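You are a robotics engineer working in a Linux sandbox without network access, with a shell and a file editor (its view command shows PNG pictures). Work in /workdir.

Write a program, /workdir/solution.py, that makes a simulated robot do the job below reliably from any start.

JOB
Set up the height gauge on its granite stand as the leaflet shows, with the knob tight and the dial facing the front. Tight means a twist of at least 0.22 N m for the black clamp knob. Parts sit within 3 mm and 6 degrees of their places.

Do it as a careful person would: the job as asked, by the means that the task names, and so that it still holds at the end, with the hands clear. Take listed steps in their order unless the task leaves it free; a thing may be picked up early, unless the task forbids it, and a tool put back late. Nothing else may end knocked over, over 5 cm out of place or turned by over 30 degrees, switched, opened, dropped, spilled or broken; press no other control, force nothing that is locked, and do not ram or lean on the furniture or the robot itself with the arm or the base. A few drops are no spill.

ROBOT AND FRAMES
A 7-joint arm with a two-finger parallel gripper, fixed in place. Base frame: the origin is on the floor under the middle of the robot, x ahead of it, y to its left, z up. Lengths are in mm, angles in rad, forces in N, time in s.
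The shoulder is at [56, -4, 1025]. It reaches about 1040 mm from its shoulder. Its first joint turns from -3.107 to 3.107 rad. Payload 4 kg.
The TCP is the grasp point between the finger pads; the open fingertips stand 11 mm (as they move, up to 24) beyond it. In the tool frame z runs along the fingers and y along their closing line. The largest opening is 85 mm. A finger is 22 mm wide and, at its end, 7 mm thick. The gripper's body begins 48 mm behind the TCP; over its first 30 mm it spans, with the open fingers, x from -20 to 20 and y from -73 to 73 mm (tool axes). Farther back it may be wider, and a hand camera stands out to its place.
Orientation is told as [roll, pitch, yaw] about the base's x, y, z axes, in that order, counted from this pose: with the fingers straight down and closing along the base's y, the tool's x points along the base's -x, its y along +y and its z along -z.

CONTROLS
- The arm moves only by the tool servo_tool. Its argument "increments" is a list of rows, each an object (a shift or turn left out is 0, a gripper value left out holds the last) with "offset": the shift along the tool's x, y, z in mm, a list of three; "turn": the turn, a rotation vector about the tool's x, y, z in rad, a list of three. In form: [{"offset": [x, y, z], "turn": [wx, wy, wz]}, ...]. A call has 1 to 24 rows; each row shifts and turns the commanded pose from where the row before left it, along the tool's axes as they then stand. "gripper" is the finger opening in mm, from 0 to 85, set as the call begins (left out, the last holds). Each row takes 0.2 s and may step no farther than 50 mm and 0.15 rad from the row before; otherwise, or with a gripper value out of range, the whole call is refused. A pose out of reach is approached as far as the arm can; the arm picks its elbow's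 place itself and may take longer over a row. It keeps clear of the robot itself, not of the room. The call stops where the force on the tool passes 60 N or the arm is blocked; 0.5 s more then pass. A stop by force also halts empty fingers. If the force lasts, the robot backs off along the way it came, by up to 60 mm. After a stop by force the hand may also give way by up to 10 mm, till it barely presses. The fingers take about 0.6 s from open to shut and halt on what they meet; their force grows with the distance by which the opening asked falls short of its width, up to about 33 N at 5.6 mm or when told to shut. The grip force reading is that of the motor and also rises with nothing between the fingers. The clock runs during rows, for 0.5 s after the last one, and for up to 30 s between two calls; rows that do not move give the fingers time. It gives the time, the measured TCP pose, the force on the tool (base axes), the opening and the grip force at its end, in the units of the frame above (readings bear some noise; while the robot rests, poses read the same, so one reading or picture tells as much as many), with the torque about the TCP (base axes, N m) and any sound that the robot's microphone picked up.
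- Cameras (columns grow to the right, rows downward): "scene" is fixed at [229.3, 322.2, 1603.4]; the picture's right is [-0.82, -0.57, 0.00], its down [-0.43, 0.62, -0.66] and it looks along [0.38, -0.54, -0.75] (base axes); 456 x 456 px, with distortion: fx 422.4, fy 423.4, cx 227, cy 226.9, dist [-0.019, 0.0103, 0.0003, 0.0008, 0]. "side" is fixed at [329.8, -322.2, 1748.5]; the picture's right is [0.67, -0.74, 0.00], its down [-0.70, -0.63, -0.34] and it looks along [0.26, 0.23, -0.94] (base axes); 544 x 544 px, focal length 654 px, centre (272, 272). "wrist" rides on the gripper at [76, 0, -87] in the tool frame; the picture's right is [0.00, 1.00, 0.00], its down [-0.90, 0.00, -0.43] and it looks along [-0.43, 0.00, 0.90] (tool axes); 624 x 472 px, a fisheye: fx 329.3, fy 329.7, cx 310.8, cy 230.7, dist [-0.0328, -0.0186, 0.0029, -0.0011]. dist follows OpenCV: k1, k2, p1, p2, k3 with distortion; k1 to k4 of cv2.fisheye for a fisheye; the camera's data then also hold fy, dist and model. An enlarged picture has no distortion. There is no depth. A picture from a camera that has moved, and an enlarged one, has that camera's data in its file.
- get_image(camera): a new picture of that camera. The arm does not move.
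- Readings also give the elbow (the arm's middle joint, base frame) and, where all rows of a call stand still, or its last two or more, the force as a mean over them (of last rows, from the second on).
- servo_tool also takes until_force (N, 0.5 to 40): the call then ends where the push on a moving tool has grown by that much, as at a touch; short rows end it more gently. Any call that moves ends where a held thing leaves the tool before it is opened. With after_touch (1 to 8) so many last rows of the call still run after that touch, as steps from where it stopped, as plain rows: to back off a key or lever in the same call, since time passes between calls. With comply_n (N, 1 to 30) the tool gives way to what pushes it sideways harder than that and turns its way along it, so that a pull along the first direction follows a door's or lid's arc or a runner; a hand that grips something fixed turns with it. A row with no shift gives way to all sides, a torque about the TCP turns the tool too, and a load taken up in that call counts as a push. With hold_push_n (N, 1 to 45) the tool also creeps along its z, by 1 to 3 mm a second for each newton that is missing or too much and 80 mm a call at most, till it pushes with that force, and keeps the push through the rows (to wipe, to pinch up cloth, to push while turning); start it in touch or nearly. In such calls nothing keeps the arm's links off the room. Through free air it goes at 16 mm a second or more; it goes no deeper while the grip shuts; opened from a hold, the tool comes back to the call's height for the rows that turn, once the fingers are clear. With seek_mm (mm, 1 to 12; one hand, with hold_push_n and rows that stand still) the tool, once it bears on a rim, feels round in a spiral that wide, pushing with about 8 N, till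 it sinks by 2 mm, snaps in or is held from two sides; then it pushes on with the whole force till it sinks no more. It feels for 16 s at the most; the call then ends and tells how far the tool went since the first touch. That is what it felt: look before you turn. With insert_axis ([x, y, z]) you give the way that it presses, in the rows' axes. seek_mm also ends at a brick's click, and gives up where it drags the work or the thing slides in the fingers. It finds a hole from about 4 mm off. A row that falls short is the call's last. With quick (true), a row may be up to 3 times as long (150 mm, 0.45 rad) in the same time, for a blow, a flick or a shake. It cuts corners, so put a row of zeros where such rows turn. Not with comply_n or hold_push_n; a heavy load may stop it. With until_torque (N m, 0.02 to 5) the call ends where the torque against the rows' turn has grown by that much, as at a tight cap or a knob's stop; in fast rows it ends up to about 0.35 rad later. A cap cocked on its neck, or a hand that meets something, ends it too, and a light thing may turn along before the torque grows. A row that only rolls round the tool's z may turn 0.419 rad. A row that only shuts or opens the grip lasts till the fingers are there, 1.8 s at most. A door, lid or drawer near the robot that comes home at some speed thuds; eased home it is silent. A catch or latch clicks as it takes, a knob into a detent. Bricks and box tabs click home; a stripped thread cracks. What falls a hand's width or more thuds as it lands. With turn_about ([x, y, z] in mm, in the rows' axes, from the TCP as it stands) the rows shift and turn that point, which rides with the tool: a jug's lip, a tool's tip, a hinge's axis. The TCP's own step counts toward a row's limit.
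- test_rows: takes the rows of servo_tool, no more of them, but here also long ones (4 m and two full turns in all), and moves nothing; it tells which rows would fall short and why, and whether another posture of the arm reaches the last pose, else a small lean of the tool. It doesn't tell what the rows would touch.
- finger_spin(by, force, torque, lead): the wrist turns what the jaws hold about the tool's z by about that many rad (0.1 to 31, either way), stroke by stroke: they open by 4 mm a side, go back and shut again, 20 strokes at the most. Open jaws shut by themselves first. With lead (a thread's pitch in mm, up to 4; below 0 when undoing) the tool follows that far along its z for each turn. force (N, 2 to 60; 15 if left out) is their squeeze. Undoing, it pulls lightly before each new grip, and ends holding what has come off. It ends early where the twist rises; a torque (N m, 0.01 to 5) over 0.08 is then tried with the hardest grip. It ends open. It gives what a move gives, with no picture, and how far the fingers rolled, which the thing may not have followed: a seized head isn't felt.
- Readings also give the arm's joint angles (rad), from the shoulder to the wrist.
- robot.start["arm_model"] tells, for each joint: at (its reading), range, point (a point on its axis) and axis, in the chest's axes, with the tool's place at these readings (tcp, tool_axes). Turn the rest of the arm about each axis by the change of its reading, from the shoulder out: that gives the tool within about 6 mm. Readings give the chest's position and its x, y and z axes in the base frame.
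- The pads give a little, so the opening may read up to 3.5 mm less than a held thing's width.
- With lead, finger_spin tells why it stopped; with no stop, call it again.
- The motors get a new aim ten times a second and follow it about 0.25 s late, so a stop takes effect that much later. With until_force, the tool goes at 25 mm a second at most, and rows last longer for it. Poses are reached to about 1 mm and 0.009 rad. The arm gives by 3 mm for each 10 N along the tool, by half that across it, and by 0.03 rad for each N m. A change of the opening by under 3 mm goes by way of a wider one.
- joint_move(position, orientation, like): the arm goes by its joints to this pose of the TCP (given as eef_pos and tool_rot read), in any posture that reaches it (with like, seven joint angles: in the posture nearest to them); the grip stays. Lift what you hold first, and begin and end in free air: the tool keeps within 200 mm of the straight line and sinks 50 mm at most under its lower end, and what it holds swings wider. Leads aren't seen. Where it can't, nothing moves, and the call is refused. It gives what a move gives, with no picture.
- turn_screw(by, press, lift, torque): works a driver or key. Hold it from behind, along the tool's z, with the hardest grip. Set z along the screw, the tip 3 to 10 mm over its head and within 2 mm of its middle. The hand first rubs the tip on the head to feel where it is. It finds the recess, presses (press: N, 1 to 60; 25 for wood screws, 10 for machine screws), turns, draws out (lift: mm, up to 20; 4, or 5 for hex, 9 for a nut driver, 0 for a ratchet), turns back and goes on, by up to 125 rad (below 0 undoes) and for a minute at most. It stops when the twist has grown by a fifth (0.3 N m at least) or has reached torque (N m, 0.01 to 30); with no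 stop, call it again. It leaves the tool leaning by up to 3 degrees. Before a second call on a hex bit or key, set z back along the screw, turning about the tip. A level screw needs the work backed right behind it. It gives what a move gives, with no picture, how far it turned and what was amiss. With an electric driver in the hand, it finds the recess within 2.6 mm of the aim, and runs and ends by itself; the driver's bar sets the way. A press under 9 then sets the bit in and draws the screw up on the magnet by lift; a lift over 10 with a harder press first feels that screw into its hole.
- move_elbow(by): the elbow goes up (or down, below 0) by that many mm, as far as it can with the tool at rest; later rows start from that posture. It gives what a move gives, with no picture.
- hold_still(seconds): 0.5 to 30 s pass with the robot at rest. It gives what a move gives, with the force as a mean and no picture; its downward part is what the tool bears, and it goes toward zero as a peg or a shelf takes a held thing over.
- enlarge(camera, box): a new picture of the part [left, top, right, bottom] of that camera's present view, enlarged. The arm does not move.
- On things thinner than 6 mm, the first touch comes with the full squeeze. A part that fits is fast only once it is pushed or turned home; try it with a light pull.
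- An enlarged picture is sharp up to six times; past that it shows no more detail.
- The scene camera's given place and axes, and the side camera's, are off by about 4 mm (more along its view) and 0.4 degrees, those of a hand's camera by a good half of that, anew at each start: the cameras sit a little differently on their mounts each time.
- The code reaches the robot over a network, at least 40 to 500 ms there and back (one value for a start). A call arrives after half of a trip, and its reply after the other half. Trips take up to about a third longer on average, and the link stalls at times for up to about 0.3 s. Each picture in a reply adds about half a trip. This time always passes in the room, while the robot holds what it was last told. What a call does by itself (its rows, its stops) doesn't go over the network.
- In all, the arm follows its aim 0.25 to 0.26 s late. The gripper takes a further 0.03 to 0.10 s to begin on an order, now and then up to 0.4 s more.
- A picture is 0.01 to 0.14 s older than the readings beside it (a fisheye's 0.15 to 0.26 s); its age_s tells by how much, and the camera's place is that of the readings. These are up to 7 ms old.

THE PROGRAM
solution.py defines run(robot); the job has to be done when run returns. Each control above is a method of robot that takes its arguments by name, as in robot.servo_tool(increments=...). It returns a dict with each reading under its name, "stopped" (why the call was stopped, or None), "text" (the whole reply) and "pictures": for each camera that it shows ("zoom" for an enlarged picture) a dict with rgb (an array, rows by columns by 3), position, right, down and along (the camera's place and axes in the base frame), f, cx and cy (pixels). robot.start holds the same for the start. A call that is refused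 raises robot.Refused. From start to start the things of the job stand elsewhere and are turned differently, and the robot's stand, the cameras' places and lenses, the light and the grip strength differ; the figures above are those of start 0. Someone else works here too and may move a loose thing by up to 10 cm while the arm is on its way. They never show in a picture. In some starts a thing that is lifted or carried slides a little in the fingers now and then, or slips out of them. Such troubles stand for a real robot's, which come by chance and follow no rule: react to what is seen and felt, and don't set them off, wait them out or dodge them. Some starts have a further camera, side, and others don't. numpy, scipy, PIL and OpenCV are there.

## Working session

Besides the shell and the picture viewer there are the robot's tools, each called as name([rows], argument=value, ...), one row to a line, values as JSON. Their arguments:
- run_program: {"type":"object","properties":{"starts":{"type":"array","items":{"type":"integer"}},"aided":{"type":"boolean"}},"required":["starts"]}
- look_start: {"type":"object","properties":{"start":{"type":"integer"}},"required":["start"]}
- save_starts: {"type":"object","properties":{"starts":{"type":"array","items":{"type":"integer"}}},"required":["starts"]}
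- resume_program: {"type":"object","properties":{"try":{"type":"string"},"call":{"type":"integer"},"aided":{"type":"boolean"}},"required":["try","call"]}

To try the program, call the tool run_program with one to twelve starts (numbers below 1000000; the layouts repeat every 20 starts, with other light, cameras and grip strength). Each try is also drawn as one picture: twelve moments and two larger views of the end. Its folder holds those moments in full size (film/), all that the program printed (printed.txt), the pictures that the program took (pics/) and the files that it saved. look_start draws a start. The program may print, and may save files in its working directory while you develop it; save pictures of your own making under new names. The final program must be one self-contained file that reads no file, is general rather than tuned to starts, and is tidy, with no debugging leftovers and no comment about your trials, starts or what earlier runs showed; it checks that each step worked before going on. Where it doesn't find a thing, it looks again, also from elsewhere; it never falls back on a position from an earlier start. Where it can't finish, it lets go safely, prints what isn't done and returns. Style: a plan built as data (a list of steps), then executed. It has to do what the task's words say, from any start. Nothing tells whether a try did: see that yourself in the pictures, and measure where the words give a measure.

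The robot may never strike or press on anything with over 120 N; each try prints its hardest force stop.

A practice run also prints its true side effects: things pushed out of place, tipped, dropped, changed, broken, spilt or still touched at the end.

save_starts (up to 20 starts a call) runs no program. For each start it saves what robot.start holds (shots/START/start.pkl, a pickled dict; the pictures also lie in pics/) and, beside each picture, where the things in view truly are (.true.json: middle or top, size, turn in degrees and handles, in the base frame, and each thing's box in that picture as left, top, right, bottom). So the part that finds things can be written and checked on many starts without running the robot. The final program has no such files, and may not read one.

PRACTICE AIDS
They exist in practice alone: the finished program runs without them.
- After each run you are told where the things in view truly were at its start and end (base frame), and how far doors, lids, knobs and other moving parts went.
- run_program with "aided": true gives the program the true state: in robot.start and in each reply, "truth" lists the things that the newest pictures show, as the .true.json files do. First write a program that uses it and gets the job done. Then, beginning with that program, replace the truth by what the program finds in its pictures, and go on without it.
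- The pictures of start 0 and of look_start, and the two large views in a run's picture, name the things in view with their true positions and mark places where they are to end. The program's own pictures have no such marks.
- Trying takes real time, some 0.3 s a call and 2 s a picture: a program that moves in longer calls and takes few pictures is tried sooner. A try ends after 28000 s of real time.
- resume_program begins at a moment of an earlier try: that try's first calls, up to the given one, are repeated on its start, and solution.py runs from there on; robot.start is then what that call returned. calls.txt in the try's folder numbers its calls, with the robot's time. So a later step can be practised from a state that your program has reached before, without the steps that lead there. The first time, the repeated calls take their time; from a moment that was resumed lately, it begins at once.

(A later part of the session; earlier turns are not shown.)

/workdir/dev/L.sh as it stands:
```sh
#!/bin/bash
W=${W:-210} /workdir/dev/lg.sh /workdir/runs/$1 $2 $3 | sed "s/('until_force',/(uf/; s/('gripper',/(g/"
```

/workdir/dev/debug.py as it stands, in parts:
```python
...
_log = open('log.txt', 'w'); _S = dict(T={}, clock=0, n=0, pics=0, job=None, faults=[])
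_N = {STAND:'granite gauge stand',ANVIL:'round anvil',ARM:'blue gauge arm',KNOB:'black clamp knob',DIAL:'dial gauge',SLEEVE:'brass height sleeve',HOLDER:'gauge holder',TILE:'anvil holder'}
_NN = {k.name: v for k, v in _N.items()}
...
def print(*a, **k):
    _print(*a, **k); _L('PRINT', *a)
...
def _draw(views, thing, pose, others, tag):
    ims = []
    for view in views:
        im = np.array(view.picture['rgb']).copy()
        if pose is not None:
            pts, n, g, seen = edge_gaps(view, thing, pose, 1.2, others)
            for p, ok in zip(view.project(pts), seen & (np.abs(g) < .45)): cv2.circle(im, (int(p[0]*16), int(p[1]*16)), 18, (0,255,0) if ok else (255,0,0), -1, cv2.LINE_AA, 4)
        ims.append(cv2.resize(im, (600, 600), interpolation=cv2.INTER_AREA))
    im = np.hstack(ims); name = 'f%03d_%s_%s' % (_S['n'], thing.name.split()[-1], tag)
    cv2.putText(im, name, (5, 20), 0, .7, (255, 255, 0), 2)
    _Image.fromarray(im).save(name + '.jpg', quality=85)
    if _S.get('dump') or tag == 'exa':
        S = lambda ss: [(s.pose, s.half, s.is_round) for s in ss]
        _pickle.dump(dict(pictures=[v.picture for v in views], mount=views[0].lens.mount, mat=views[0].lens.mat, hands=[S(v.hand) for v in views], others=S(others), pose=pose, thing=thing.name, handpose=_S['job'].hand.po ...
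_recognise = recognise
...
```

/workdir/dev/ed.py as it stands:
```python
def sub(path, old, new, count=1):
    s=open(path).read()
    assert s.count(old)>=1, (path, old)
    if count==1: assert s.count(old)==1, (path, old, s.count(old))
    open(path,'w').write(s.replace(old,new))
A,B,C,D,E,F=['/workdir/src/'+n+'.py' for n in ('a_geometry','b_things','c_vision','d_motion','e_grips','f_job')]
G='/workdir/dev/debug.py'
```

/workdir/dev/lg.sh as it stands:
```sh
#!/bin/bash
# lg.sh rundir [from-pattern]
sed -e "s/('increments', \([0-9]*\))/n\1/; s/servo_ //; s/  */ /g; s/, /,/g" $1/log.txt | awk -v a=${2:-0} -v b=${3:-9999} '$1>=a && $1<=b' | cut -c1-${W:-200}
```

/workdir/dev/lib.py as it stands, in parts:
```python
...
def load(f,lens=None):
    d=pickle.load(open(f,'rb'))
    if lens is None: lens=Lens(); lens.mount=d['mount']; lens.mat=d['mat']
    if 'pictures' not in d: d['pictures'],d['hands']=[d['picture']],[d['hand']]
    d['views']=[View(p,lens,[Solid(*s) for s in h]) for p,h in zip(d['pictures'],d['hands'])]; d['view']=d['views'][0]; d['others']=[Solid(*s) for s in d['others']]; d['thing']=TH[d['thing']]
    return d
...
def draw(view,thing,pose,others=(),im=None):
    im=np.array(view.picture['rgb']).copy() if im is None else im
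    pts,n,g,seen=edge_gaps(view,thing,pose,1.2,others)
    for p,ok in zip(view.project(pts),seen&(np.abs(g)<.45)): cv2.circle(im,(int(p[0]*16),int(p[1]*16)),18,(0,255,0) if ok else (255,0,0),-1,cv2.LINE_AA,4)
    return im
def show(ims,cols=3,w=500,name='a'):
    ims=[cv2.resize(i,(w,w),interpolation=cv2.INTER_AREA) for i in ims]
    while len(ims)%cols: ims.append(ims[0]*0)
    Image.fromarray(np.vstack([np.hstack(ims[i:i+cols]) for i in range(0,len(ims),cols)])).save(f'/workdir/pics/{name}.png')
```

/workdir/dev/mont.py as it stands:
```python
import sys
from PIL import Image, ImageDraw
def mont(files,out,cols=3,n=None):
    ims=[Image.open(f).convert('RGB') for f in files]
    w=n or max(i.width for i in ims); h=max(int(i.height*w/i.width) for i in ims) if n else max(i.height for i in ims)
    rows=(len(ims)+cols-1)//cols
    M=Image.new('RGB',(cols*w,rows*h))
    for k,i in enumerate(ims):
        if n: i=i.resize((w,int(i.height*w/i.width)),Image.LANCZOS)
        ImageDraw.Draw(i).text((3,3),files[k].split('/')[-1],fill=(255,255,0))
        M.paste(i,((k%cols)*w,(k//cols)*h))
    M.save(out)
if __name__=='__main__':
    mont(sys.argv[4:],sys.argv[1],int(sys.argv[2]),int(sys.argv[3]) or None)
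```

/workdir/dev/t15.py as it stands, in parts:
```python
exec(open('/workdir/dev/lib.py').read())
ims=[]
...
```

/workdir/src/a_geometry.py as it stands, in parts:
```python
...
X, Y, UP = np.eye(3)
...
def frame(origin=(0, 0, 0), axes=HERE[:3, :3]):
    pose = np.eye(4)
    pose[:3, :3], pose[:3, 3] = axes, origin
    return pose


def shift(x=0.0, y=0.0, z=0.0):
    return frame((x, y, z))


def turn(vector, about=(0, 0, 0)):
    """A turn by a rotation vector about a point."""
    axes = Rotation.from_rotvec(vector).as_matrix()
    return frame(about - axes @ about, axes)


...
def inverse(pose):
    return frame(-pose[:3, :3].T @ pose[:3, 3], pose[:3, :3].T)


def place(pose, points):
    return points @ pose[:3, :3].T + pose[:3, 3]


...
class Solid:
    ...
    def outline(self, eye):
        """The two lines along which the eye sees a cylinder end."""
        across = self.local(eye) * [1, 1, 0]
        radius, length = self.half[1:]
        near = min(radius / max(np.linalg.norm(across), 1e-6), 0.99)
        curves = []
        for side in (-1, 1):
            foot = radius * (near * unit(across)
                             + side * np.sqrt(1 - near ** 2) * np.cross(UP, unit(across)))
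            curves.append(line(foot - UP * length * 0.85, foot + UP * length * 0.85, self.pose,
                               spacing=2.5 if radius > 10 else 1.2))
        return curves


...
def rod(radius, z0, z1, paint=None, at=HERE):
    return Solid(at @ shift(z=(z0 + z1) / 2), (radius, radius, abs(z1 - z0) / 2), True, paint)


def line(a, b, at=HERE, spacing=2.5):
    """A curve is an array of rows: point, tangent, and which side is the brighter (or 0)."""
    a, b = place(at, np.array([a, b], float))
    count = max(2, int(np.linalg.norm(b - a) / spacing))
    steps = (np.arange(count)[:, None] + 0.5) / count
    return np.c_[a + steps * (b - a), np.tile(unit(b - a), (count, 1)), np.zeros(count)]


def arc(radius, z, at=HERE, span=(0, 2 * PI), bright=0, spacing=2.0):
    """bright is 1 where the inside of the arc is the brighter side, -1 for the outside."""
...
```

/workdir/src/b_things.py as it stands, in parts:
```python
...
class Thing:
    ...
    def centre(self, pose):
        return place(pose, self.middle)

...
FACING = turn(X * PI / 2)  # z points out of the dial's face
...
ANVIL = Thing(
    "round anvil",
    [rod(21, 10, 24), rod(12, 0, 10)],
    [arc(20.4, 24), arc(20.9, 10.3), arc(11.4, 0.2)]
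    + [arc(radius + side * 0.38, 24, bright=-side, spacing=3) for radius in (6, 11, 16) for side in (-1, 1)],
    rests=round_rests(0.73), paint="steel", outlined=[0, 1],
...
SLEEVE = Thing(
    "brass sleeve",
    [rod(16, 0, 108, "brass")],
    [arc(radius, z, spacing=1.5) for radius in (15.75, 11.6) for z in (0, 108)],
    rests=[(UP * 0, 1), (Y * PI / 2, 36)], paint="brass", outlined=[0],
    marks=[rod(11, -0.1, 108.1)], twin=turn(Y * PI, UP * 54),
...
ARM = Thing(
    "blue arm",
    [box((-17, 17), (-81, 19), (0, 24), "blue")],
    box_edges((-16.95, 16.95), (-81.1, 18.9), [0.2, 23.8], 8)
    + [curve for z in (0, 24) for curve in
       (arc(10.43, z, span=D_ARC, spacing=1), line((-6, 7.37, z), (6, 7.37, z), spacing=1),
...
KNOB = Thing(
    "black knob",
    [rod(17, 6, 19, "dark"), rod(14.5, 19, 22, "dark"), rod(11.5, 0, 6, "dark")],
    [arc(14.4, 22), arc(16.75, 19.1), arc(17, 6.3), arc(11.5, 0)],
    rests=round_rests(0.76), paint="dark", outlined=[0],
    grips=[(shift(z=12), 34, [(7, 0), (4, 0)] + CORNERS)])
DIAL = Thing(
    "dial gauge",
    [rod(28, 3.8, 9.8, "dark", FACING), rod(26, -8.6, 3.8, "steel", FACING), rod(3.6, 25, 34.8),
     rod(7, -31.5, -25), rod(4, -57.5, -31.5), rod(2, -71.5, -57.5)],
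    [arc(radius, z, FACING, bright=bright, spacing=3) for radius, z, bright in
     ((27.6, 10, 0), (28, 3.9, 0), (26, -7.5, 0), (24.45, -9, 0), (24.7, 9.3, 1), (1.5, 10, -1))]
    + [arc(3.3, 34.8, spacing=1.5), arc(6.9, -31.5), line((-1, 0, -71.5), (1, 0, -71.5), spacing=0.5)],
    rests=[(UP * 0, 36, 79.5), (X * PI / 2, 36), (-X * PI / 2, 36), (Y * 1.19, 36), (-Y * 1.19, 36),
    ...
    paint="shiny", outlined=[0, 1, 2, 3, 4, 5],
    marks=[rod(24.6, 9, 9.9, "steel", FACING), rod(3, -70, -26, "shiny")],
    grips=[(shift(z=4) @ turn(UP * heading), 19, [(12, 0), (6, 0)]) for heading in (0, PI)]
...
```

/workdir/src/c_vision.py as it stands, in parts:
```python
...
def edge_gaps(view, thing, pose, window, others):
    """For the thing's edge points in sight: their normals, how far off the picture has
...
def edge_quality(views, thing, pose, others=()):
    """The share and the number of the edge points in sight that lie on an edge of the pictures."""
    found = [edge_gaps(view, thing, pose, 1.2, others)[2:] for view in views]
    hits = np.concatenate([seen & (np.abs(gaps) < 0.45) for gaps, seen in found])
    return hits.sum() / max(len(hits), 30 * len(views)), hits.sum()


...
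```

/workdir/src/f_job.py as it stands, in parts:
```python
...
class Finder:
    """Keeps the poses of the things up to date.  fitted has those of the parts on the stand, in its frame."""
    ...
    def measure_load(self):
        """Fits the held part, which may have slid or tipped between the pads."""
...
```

View /workdir/runs/019_start72/film.png

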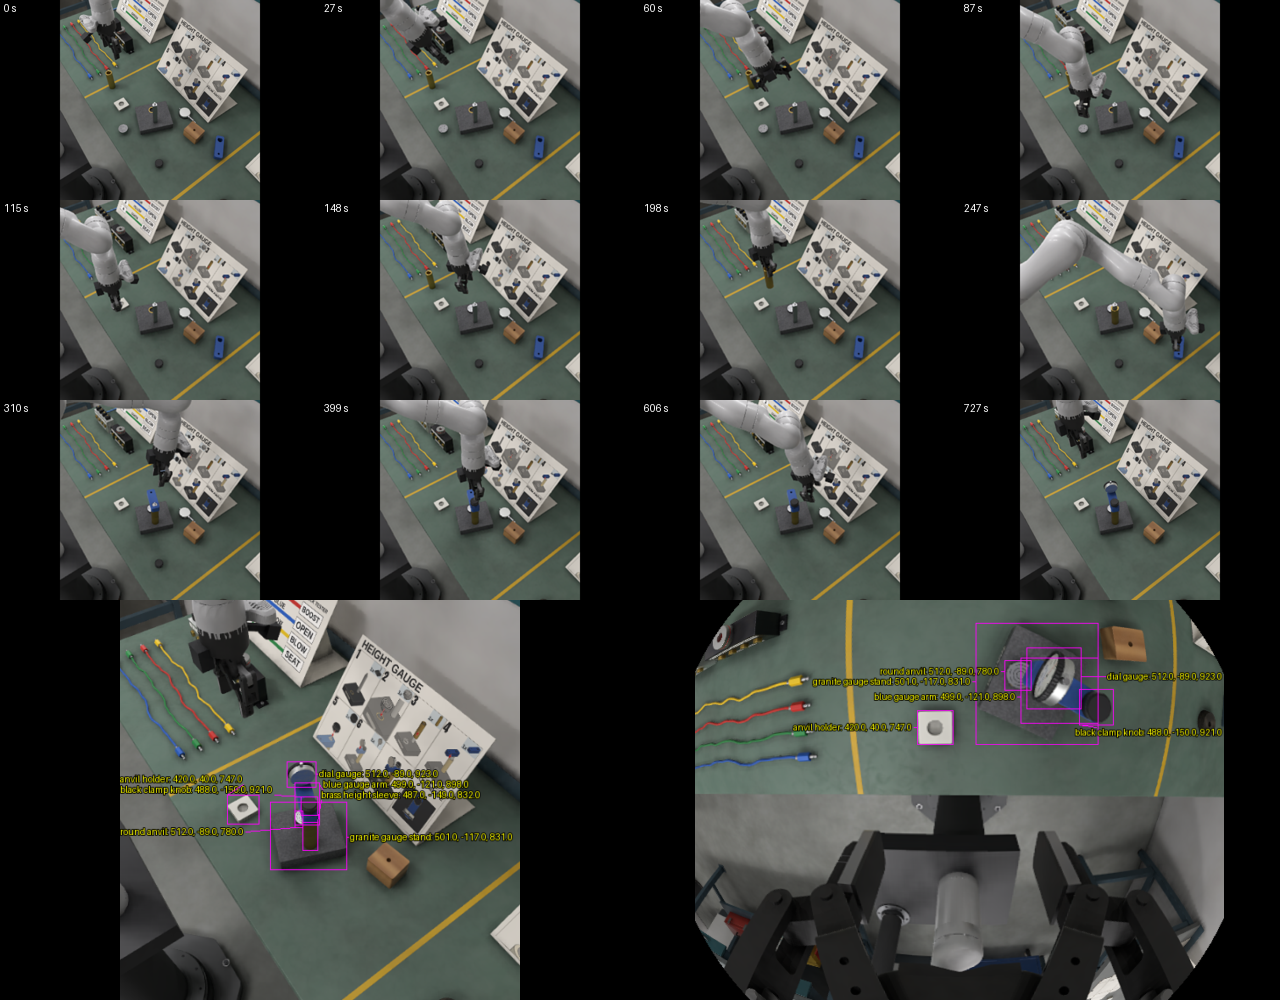

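```bash
cd /workdir; W=165 dev/L.sh 019_start78 66 135 | grep -v " \. \|settled" ; echo; W=165 dev/L.sh 019_start78 244 267 | grep -v ">> "
```

```text
 70 138.9 fit round anvil 0.92 n 221 [580.11 72.73 779.81] yaw -101.3 tilt 0.2 | true [580.0,72.0,780.0] -134.0 0
 70 138.9 >> fit brass sleeve
 70 138.9 >> find brass sleeve
 74 147.6 fit brass sleeve 0.98 n 215 [404.38 137.37 793.31] yaw 1.2 tilt 0.1 | true [405.0,137.0,794.0] -159.0 0
 74 147.6 >> plan_move brass sleeve
 74 147.6 << plan_move cost 3.83 w 32 pick [404.3 137.32 840.49 0. -0. 3.46] [390.73 0. 0.63 -0.06] to 0.0 [643.81 59.84 831.59] yaw -101.3 tilt 0.0 cpu 3.4
 74 147.6 >> pick brass sleeve
 74 147.6 >> grip brass sleeve
 78 155.7 fit brass sleeve 0.98 n 214 [404.38 137.63 793.41] yaw -146.7 tilt 0.1 | true [405.0,137.0,794.0] -159.0 0
 83 163.2 >> lift
 86 165.4 load 0.98 n 203 change [-0.5 0.55 0.57] [ 0.04 0.54 -0. ] [403.16 137.28 801.43] yaw -146.8 tilt 0.4 | true [404.0,137.0,802.0] -159.0 0
 86 165.4 >> insert brass sleeve 0.0
 86 165.4 >> hover
 86 165.4 >> put_down
 86 165.4 >> hover
 92 181.1 load 0.94 n 204 change [-0.03 0.01 0.04] [ 0.05 0.03 -0. ] [ 413.85 -370.77 830.48] yaw 0.1 tilt 0.3 | true [414.0,-371.0,831.0] 138.0 1
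 93 183.2 >> let_go
 94 185.9 >> release
 96 189.0 >> find brass sleeve
 99 191.9 fit brass sleeve 0.95 n 208 [ 413.98 -371.55 793.32] yaw 0.1 tilt 0.0 | true [414.0,-372.0,794.0] 138.0 0
 99 191.9 >> plan_move brass sleeve
 99 191.9 << plan_move cost 3.82 w 32 pick [ 413.95 -371.52 840.5 -0. -0. 2.3 ] [527.88 0. 0.89 -0.04] to 0.0 [643.81 59.84 831.59] yaw -101.3 tilt 0.0 cpu 2.7
 99 191.9 >> pick brass sleeve
 99 191.9 >> grip brass sleeve
103 199.1 fit brass sleeve 0.92 n 201 [ 414.23 -371.42 793.37] yaw 131.5 tilt 0.0 | true [414.0,-372.0,794.0] 138.0 0
108 206.6 >> lift
111 208.8 load 0.92 n 186 change [-0.39 0.62 0.29] [-0.07 0.95 -0. ] [ 414.57 -370.28 801.02] yaw 131.4 tilt 0.4 | true [415.0,-371.0,802.0] 138.0 0
111 208.8 >> insert brass sleeve 0.0
111 208.8 >> hover
111 208.8 >> put_down
111 208.8 >> hover
114 212.4 load 0.95 n 208 change [-0.05 0.06 0.02] [ 0. -0.01 -0. ] [ 414.03 -371.07 832.09] yaw -0.0 tilt 0.2 | true [414.0,-371.0,833.0] 141.0 0
115 214.4 >> let_go
116 217.5 >> release
118 220.5 >> find brass sleeve
121 223.5 fit brass sleeve 0.93 n 204 [ 413.37 -370.68 793.25] yaw -0.0 tilt 0.0 | true [414.0,-371.0,794.0] 141.0 0
121 223.5 >> plan_move brass sleeve
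121 223.5 << plan_move cost 3.81 w 32 pick [ 413.34 -370.65 840.43 -0. -0. 2.34] [526.85 0. 0.89 0.01] to 0.0 [643.81 59.84 831.59] yaw -101.3 tilt 0.0 cpu 2.4
121 223.5 >> pick brass sleeve
121 223.5 >> grip brass sleeve
125 230.3 fit brass sleeve 0.92 n 200 [ 413.56 -370.82 793.44] yaw 134.0 tilt 0.0 | true [414.0,-371.0,794.0] 141.0 0
128 236.2 >> lift
131 238.5 load 0.93 n 191 change [0.3 0.6 0.24] [-0.04 0.74 0. ] [ 413.29 -370.74 801.12] yaw 133.7 tilt 0.6 | true [414.0,-371.0,802.0] 141.0 0
131 238.5 >> insert brass sleeve 0.0
131 238.5 >> hover

244 619.0 . n3 (g0.0) p [632.2,-194.5,835.2] F [0.1,0.0,0.4] T [-0.03,0.04,-0.01] w 18.4 
245 622.1 . n12 (uf15) p [632.3,-195.0,880.6] F [-0.6,-0.8,-1.9] T [0.01,0.0,-0.03] w 18.4 
247 623.2 load 0.85 n 147 change [-0.17 0.43 -3.12] [ 0.06 -3.18 0.06] [ 631.39 -195.04 849.25] yaw -75.1 tilt 3.0 | true [632.0,-195.0,847.0] -75.0 0
248 626.6 . n9 p [632.9,-195.0,950.3] F [-0.3,0.9,-0.8] T [-0.01,-0.01,-0.01] w 18.4 
249 632.1 . n24 p [579.8,70.8,1029.4] F [0.3,0.4,-0.9] T [0.0,-0.01,-0.03] w 18.4 
251 633.2 load 0.78 n 139 change [-0.2 0.15 0.8 ] [0.02 0.7 0.02] [579.03 73.1 998.24] yaw -101.5 tilt 0.6 | true [580.0,73.0,996.0] -101.0 3
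252 633.2 fit granite stand 0.95 n 71 [609.62 66.77 830.53] yaw -101.6 tilt 0.0 | true [610.0,66.0,831.0] -102.0 0
253 633.2 fit blue arm 0.96 n 114 [614.09 65.86 897.43] yaw -101.9 tilt 0.1 | true [614.0,66.0,898.0] -102.0 0
254 635.3 . n1 p [580.4,71.8,1030.0] F [0.3,0.1,-0.5] T [0.03,0.0,-0.02] w 18.4 
254 635.3 settled in 1 from [-0.35 0.21 -0.8 ] to [ 0.48 -0.16 -0.72] [ 0.05 -0.07 0.19] aim off [0.45 0.27 0.35]
255 637.7 . n9 (uf6) p [580.2,72.0,996.7] F [-0.7,-0.1,-1.3] T [-0.01,-0.03,0.03] w 18.4 
255 637.7 settled in 0 from [ 0.28 0.04 -0.52] to [ 0.28 0.04 -0.52] [ 0.05 -0.07 0.14] aim off [0.65 0.07 0.15]
256 640.0 . n8 (uf10) p [579.7,71.8,988.1] F [0.6,1.0,-0.9] T [-0.05,-0.03,-0.02] w 18.4 
257 641.5 . n11 (uf8) p [580.3,71.8,982.8] F [-2.0,-0.7,-0.3] T [0.0,0.02,-0.02] w 18.4 STOP
258 647.3 . n2 ('hold_push_n',10) ('seek_mm',4) ('insert_axis',[-0.04498481403766022,-0.003995940027531408,0.9989796789571312]) p [580.5,71.4,957.0] F [0.5,-0.1,0.9]
258 647.3 TEXT {'the tool went since the first touch': [0.5,-0.2,-25.7]} stopped in row 2: it sank and bears again,or is held from two sides; the commanded pose i
258 647.3 << lower True cpu 0.0
259 648.7 . n3 (g36.4) p [580.5,71.4,957.0] F [-0.3,0.5,0.9] T [0.0,0.0,-0.04] w 36.8 
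260 650.4 . n5 p [580.2,70.3,1011.2] F [0.5,-0.1,-0.4] T [0.01,0.01,-0.03] w 36.8 
262 651.5 fit granite stand 1.00 n 65 [609.67 66.56 830.56] yaw -101.6 tilt 0.0 | true [610.0,66.0,831.0] -102.0 0
263 653.6 . n5 p [580.6,70.2,1046.9] F [0.5,0.5,-0.6] T [0.01,0.0,0.01] w 36.8 
264 657.6 . n17 p [604.6,76.8,1056.9] F [0.6,0.0,-0.7] T [0.01,-0.01,-0.03] w 36.8 
266 658.8 fit dial gauge 0.86 n 179 [580.21 72.68 923.36] yaw -101.2 tilt 0.4 | true [581.0,73.0,923.0] -101.0 0
267 662.2 . n12 p [441.6,-2.0,1121.0] F [-0.5,-0.7,0.8] T [0.02,-0.01,0.02] w 36.8 
267 662.2 PRINT The height gauge is set up.
267 662.2 TRUE anvil [0,-1,0] t0 sleev [-1,0,0] t0 arm [-1,0,0] t0 y0 knob [0,0,0] t0 gauge [-1,1,0] t0 y0
267 662.2 END round anvil [0. 0. 0.] [0. 0. 0.]
267 662.2 END brass sleeve [0. 0. 0.] [0. 0. 0.]
267 662.2 END blue arm [ 0.14 0.54 -0.1 ] [ 0.01 0.03 -0.37]
267 662.2 END black knob [0. 0. 0.] [0. 0. 0.]
267 662.2 END dial gauge [ 0.03 -0.07 0.64] [ 0.1 -0.42 0.36]
267 662.2 cpu 44.445218908
```

```bash
cd /workdir; grep -a "load .*|" runs/019_start*/log.txt | awk '{print}' | grep -a "" > /tmp/loads.txt; for d in runs/019_start*; do for f in $d/*gauge_load.jpg; do n=$(basename $f | cut -c2-4); grep -a "^ *$((10#$n)) .*load " $d/log.txt | tr -s ' ' | sed "s/^/${d: -2} /" | cut -c1-170; done; done; python dev/mont.py pics/a.png 4 450 runs/019_start78/*gauge_load.jpg runs/019_start74/*gauge_load.jpg runs/019_start72/*gauge_load.jpg runs/019_start73/*gauge_load.jpg
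```

```text
64 200 550.5 load 0.87 n 189 change [-0.7 -0.03 0.92] [-0.28 0.2 0.07] [ 704.36 -314.66 842.54] yaw -101.0 tilt 0.2 | true [705.0, -314.0, 843.0] -101.0 0
64 204 559.3 load 0.85 n 186 change [ 0.01 -0.02 0. ] [-0.03 -0.01 0.04] [ 628.57 -132.92 997.75] yaw -82.7 tilt 0.4 | true [629.0, -132.0, 998.0] -83.0 0
70 208 641.1 load 0.81 n 156 change [-0.69 -0.09 -0.04] [ 0.32 -0.13 0.2 ] [ 767.08 -257.79 849.46] yaw -76.4 tilt 0.4 | true [768.0, -258.0, 850.0] -76.0 0
70 213 657.5 load 0.84 n 163 change [-0.04 0.04 0. ] [-0.03 -0.1 -0.05] [701.45 -62.07 999.02] yaw 168.9 tilt 0.2 | true [701.0, -63.0, 999.0] 169.0 0
72 213 650.4 load 0.79 n 178 change [-0.06 0.12 0.75] [-0.3 -0.29 -0.73] [ 638.79 -194.81 756.83] yaw -173.7 tilt 89.7 | true [639.0, -196.0, 757.0] -174.0 90
72 218 665.4 load 0.90 n 209 change [ 0.51 0.04 -0.59] [-0.14 1.31 -0.13] [511.66 -89.3 998.84] yaw 158.7 tilt 1.7 | true [512.0, -89.0, 999.0] 158.0 1
72 227 693.4 load 0.92 n 208 change [-0.51 -0.03 0.62] [ 0.4 -1.32 0.31] [512.71 -87.32 998.73] yaw 158.2 tilt 1.4 | true [513.0, -88.0, 999.0] 158.0 1
73 209 563.6 load 0.84 n 182 change [ 0.81 -0.47 0.2 ] [ 0.03 -0.24 -0.18] [ 742.28 -245.58 844.86] yaw -114.4 tilt 0.0 | true [743.0, -246.0, 845.0] -114.0 0
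73 213 571.9 load 0.85 n 184 change [-0.01 -0.05 0.05] [-0.04 0.03 0.15] [ 727.22 -95.47 1001.32] yaw -120.0 tilt 0.2 | true [728.0, -95.0, 1002.0] -120.0 0
73 241 616.0 load 0.77 n 100 change [ 1.98 -0.17 0.04] [-0. 1.86 -0.02] [729.72 -94.4 971.39] yaw -120.3 tilt 0.9 | true [730.0, -94.0, 972.0] -120.0 0
73 248 635.9 load 0.87 n 113 change [-0.21 -0.03 -0.25] [ 0. -0.86 0. ] [723.07 -96.7 999.23] yaw 90.4 tilt 1.0 | true [723.0, -96.0, 1000.0] 91.0 1
74 323 911.9 load 0.83 n 182 change [-0.17 0.38 -0.22] [-0.19 -0.18 0.13] [ 752.21 -169.14 847.89] yaw -92.1 tilt 0.1 | true [753.0, -169.0, 848.0] -92.0 0
74 327 921.7 load 0.87 n 192 change [ 0.01 0.03 -0.02] [ 0.07 -0.03 -0.15] [685.07 7.11 999.47] yaw -107.2 tilt 0.5 | true [685.0, 7.0, 999.0] -107.0 0
78 247 623.2 load 0.85 n 147 change [-0.17 0.43 -3.12] [ 0.06 -3.18 0.06] [ 631.39 -195.04 849.25] yaw -75.1 tilt 3.0 | true [632.0, -195.0, 847.0] -75.0 0
78 251 633.2 load 0.78 n 139 change [-0.2 0.15 0.8 ] [0.02 0.7 0.02] [579.03 73.1 998.24] yaw -101.5 tilt 0.6 | true [580.0, 73.0, 996.0] -101.0 3
```

View /workdir/pics/a.png

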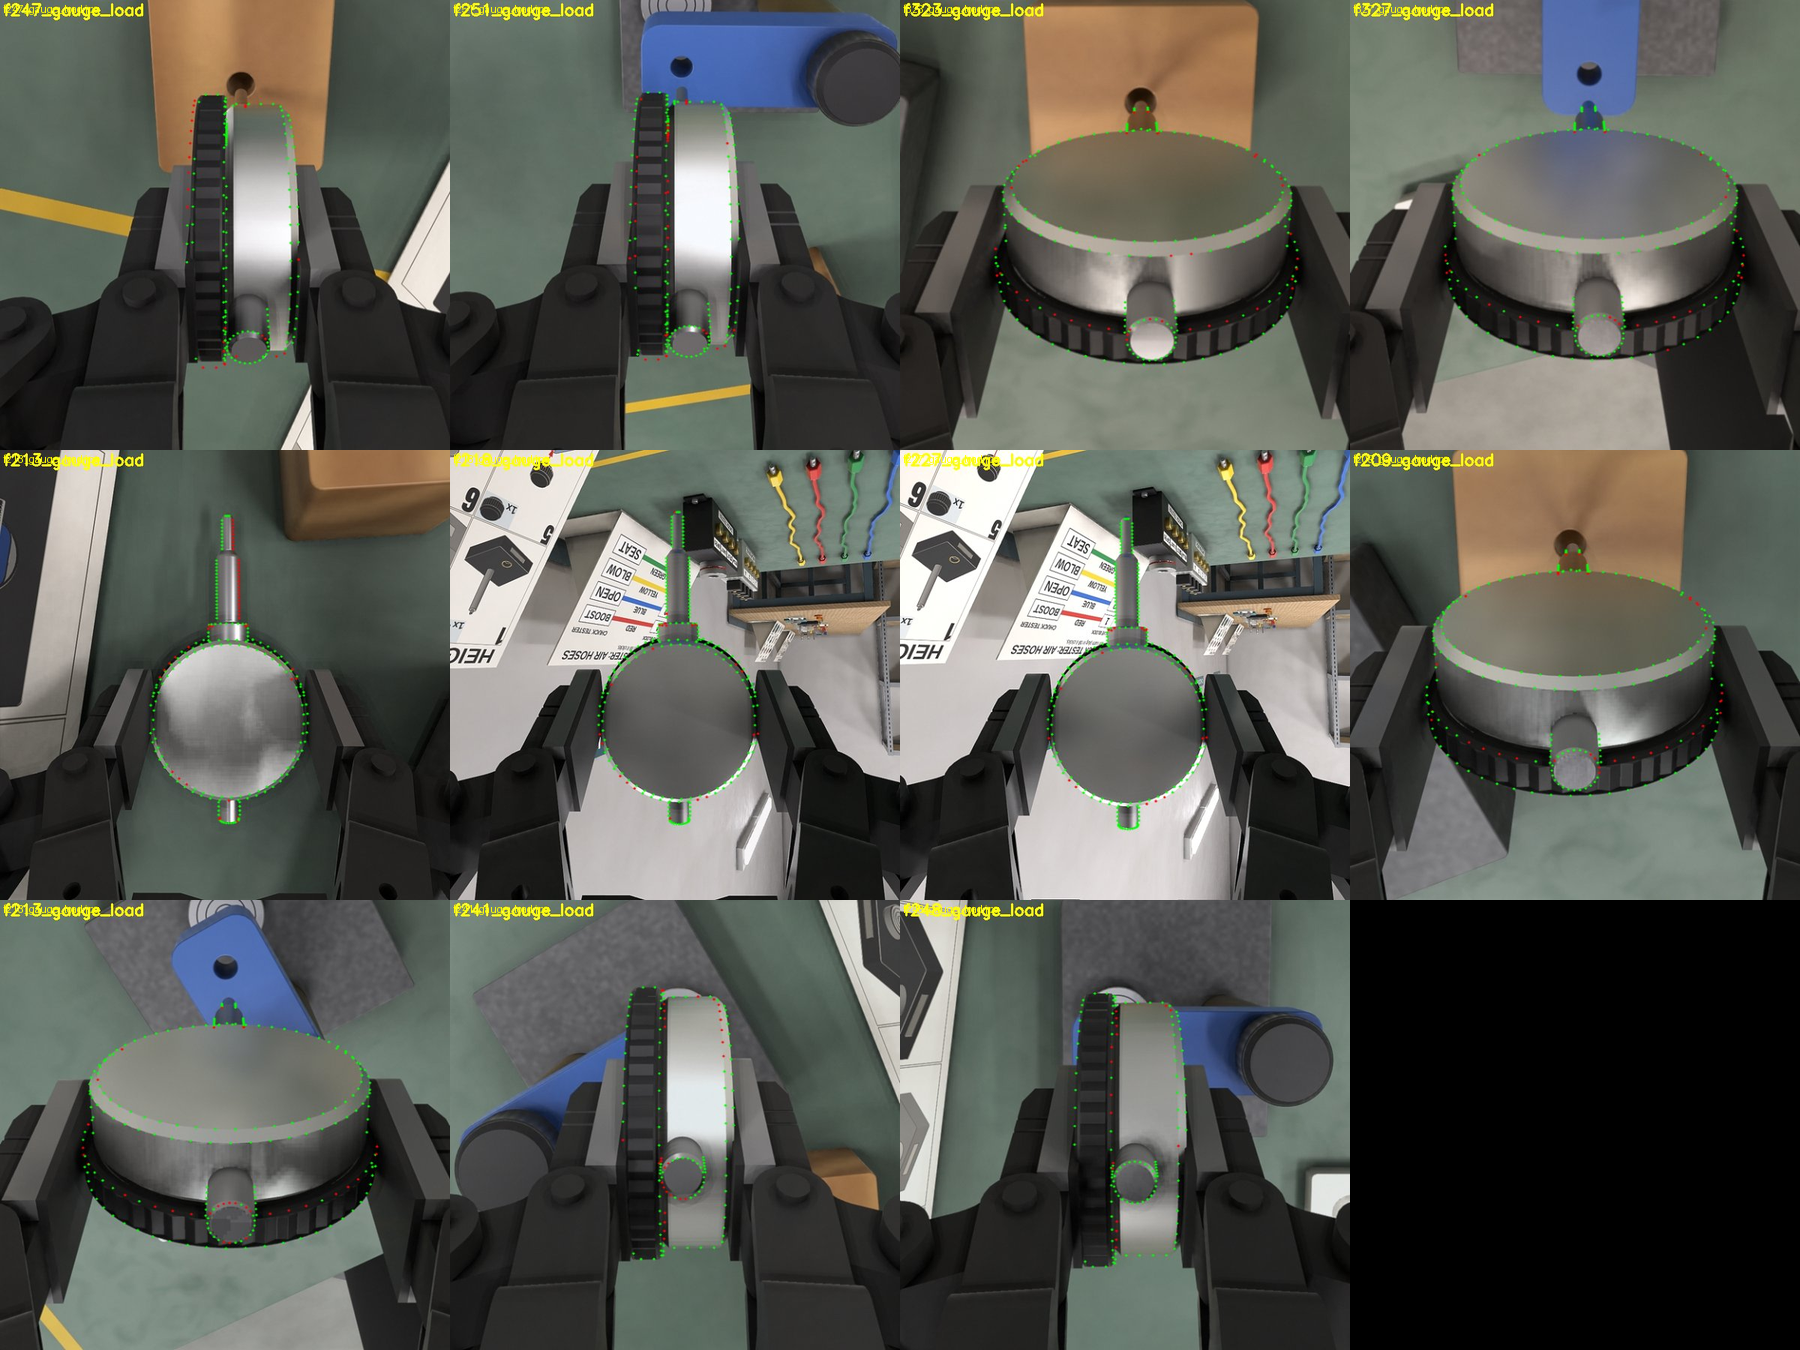

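```bash
cd /workdir; cat > dev/t16.py <<'EOF'
exec(open('/workdir/dev/lib.py').read())
d=load('/workdir/runs/019_start78/f247_gauge_load.pkl'); v=d['view']; hp=d['handpose']
lp=inverse(hp)@d['pose']; mid=place(lp,DIAL.middle)
prior=frame([0.17,0,3.12])@turn(np.radians([0,3.18,0]),mid)@lp
ims=[]
for pose in (hp@prior,d['pose']):
    im=draw(v,DIAL,pose); ims.append(im)
    p,n,g,seen=edge_gaps(v,DIAL,pose,1.2,()); l=place(inverse(pose),p); ln=n@pose[:3,:3]
    r=np.hypot(l[:,0],l[:,2]); keys=np.c_[np.round(r,1),np.round(l[:,1],1)]
    for k in np.unique(keys,axis=0):
        m=(keys==k).all(1)&seen
        if m.sum()>4: print(k,m.sum(),np.round(g[m]*np.sign(ln[m,1]),1)[::2])
    print(edge_quality([v],DIAL,pose))
show(ims,2,900)
EOF
python dev/t16.py
```

```text
[24.5  9. ] 17 [-0.8 -0.9 -0.9  0.4  0.3  0.3  0.3  0.2 -0. ]
[24.7 -9.3] 6 [-0.1 -0.2 -0.6]
[26.   7.5] 21 [0.6 0.5 0.5 0.4 0.4 0.3 0.3 0.3 0.3 0.2 0. ]
[ 27.6 -10. ] 15 [ 0.6  0.1  0.3  0.3  0.3  0.4  0.4 -0.2]
[28.  -3.9] 47 [-0.2  0.3  0.2  0.4  0.5  0.3  0.2 -0.3 -0.3 -0.3  0.2  0.2  0.4  0.1  0.1  0.  -0.1 -0.4 -0.1 -0.5 -0.4 -0.3 -0.3 -0.1]
(np.float64(0.7252747252747253), np.int64(132))
[24.5  9. ] 16 [-0.2 -0.2 -1.3  0.1  0.   0.1  0.1  0.1]
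[24.7 -9.3] 6 [ 0.1 -0.4 -0.4]
[26.   7.5] 20 [-0.   0.   0.1  0.1  0.   0.   0.   0.1  0.1  0.1]
[ 27.6 -10. ] 15 [ 0.4  0.1  0.5  0.5  0.5  0.5  0.5 -0.4]
[28.  -3.9] 46 [ 0.3  0.1 -0.2  0.5  0.2  0.3  0.2 -0.2 -0.3  0.2  0.2  0.3  0.3  0.1  0.1 -0.1 -0.2 -0.1 -0.4 -0.4 -0.3 -0.3 -0.1]
(np.float64(0.8497109826589595), np.int64(147))
```

View /workdir/pics/a.png

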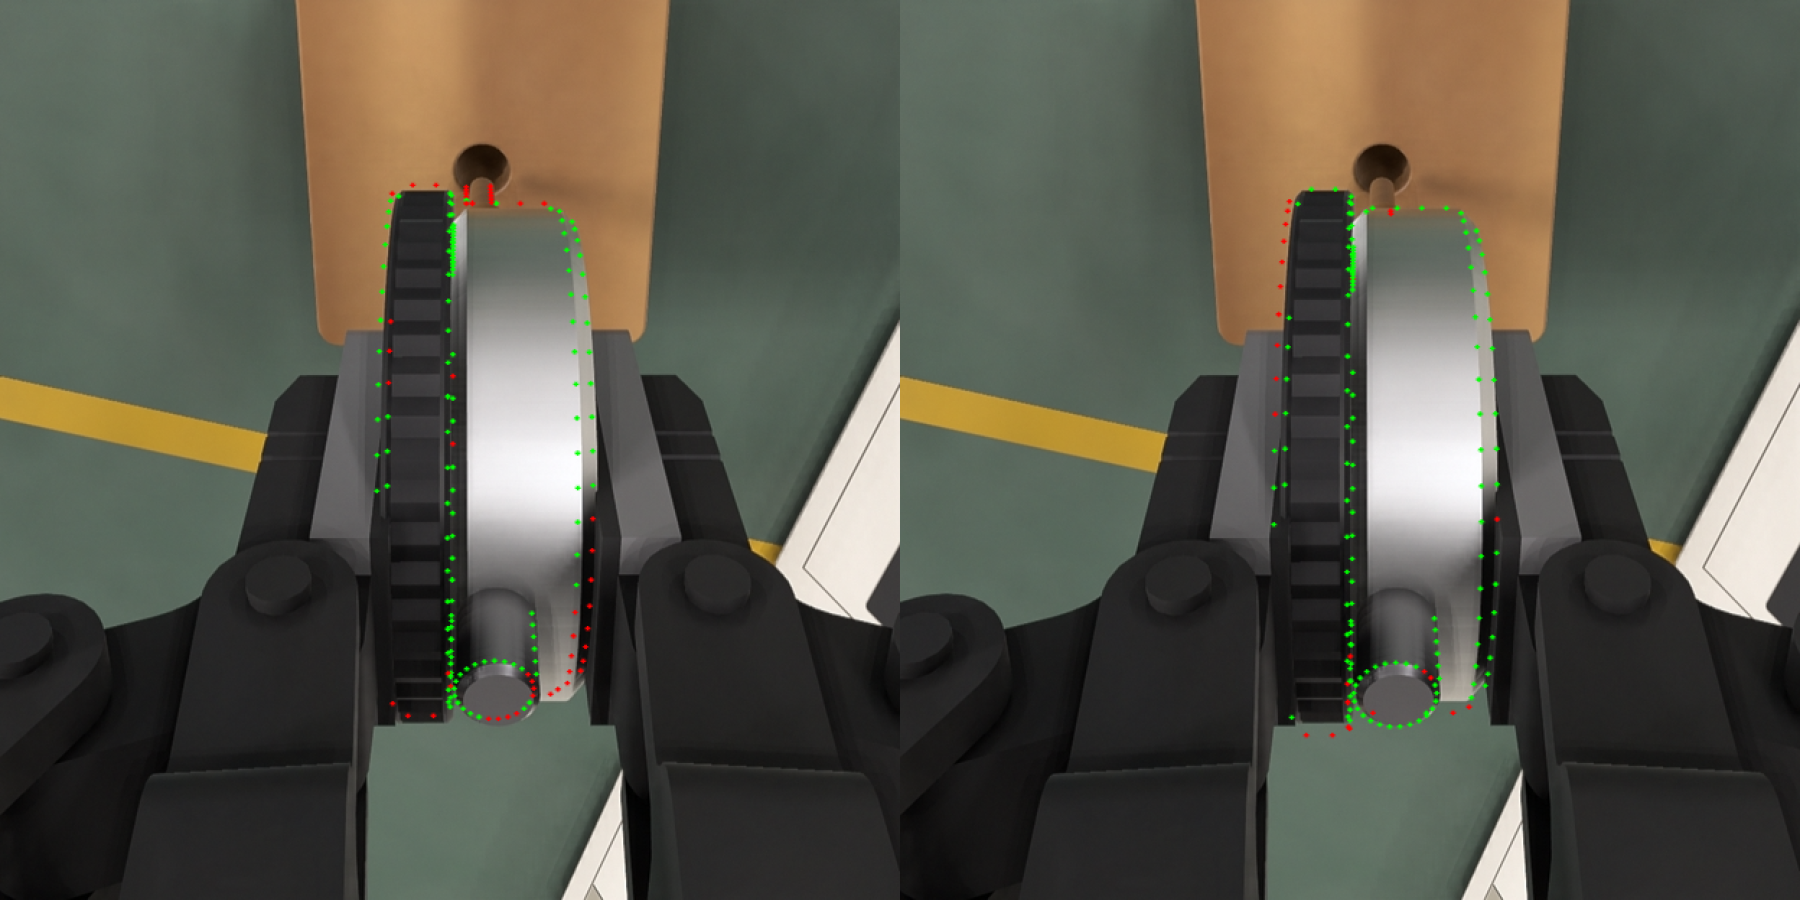

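```bash
cd /workdir; cat > dev/t17.py <<'EOF'
exec(open('/workdir/dev/lib.py').read())
import types
NN={'black knob':'black clamp knob','blue arm':'blue gauge arm','brass sleeve':'brass height sleeve'}
rng=np.random.default_rng(0); ims=[]
for f in sys.argv[1:]:
    d=load(f); v=d['view']; hp=d['handpose']; th=d['thing']; T=d['T'][NN.get(th.name,th.name)]
    w=abs(inverse(hp)@d['pose'])[1,1]
    opening={DIAL:18.4 if w>.9 else 54,ANVIL:42,SLEEVE:32,ARM:34,KNOB:34}[th]; out=[]
    for k in range(3):
        lp=inverse(hp)@d['pose']
        if k: lp=shift(rng.normal()*1,0,rng.normal()*1-(15 if k==2 else 0))@turn(Y*rng.normal()*.02,UP*10)@lp
        hand=types.SimpleNamespace(load=th,load_pose=lp,pose=hp,opening=opening)
        cam=types.SimpleNamespace(close_up=lambda *a,**k:v,hand_at=lambda v:hp)
        Finder.measure_load(types.SimpleNamespace(hand=hand,camera=cam)); p=hp@hand.load_pose
        out.append('%.2f %s t%.1f'%(edge_quality([v],th,p)[0],np.round(th.centre(p)-T['centre'],1),np.degrees(np.arccos(p[2,2]))))
        if k==0: ims.append(draw(v,th,p))
    print(f[-22:-9],*out,'| t',T['tilt'])
show(ims,5,380)
EOF
python - <<'EOF'
exec(open('/workdir/dev/ed.py').read())
sub(A,'''line(foot - UP * length * 0.85, foot + UP * length * 0.85, self.pose,
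                               spacing=2.5 if radius > 10 else 1.2))''','''line(foot - UP * length * 0.8, foot + UP * length * 0.8, self.pose, max(0.9, length / 22)))''')
sub(B,'rod(28, 3.8, 9.8, "dark", FACING), rod(26, -8.6, 3.8, "steel", FACING), rod(3.6, 25, 34.8)','rod(28, 3.6, 9.6, "dark", FACING), rod(26, -8.8, 3.6, "steel", FACING), rod(3.5, 25, 35)')
sub(B,"((27.6, 10, 0), (28, 3.9, 0),","((27.6, 9.6, 0), (28, 3.9, 0),")
sub(B,"[arc(3.3, 34.8, spacing=1.5), arc(6.9","[arc(2.8, 35), arc(3.5, 34.2), arc(6.9")
sub(B,'rod(24.6, 9, 9.9, "steel", FACING)','rod(24.6, 9, 9.7, "steel", FACING)')
EOF
python dev/t17.py runs/019*/*gauge_load.pkl
```

```text
64/f200_gauge 0.89 [-0.4 -0.7 -0.1] t0.2 0.89 [-0.4 -0.7 -0.1] t0.2 0.88 [-0.4 -0.7 -0.1] t0.2 | t 0
64/f204_gauge 0.86 [-0.2 -0.9 -0. ] t0.4 0.86 [-0.2 -0.9 -0. ] t0.4 0.85 [-0.2 -0.9 -0. ] t0.4 | t 0
70/f208_gauge 0.81 [-0.7  0.2 -0. ] t0.3 0.80 [-0.7  0.2 -0.1] t0.3 0.80 [-0.7  0.2 -0.1] t0.3 | t 0
70/f213_gauge 0.82 [0.4 0.7 0.4] t0.3 0.82 [0.4 0.7 0.4] t0.3 0.82 [0.4 0.7 0.3] t0.3 | t 0
72/f213_gauge 0.78 [-0.2  1.3  0. ] t89.6 0.78 [-0.2  1.3  0. ] t89.6 0.78 [-0.2  1.3  0. ] t89.6 | t 90
72/f218_gauge 0.91 [-0.1  0.2  0.1] t0.2 0.91 [-0.1  0.2  0.1] t0.2 0.91 [-0.1  0.2  0.1] t0.2 | t 1
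72/f227_gauge 0.91 [-0.4  0.5 -0.2] t1.5 0.91 [-0.4  0.5 -0.2] t1.5 0.91 [-0.4  0.5 -0.2] t1.5 | t 1
73/f209_gauge 0.90 [-0.5  0.4  0.1] t0.1 0.90 [-0.5  0.4  0.1] t0.1 0.90 [-0.5  0.4  0.1] t0.1 | t 0
73/f213_gauge 0.87 [-0.5 -0.6 -0.2] t0.2 0.87 [-0.5 -0.6 -0.2] t0.2 0.86 [-0.5 -0.6 -0.3] t0.2 | t 0
73/f241_gauge 0.69 [0.5 0.8 1.3] t1.3 0.68 [-0.1 -0.6 -1.4] t0.5 0.66 [-0.1 -0.6 -1.4] t0.6 | t 0
73/f248_gauge 0.78 [-0.1 -0.7 -0.6] t0.9 0.78 [-0.1 -0.7 -0.6] t0.9 0.78 [-0.1 -0.7 -0.6] t0.9 | t 1
74/f323_gauge 0.85 [-0.5 -0.2  0.4] t0.2 0.86 [-0.5 -0.2  0.4] t0.2 0.85 [-0.5 -0.2  0.4] t0.2 | t 0
74/f327_gauge 0.88 [0.3 0.  0.8] t0.6 0.88 [0.3 0.  0.9] t0.6 0.88 [0.3 0.  0.9] t0.6 | t 0
78/f247_gauge 0.79 [-0.3  0.1  1.8] t1.9 0.79 [-0.3  0.1  1.6] t1.7 0.82 [-0.4  0.1  2.2] t2.4 | t 0
78/f251_gauge 0.77 [-0.6  0.3  0.9] t3.0 0.77 [-0.6  0.3  0.9] t3.0 0.77 [-0.6  0.3  0.8] t3.1 | t 3
```

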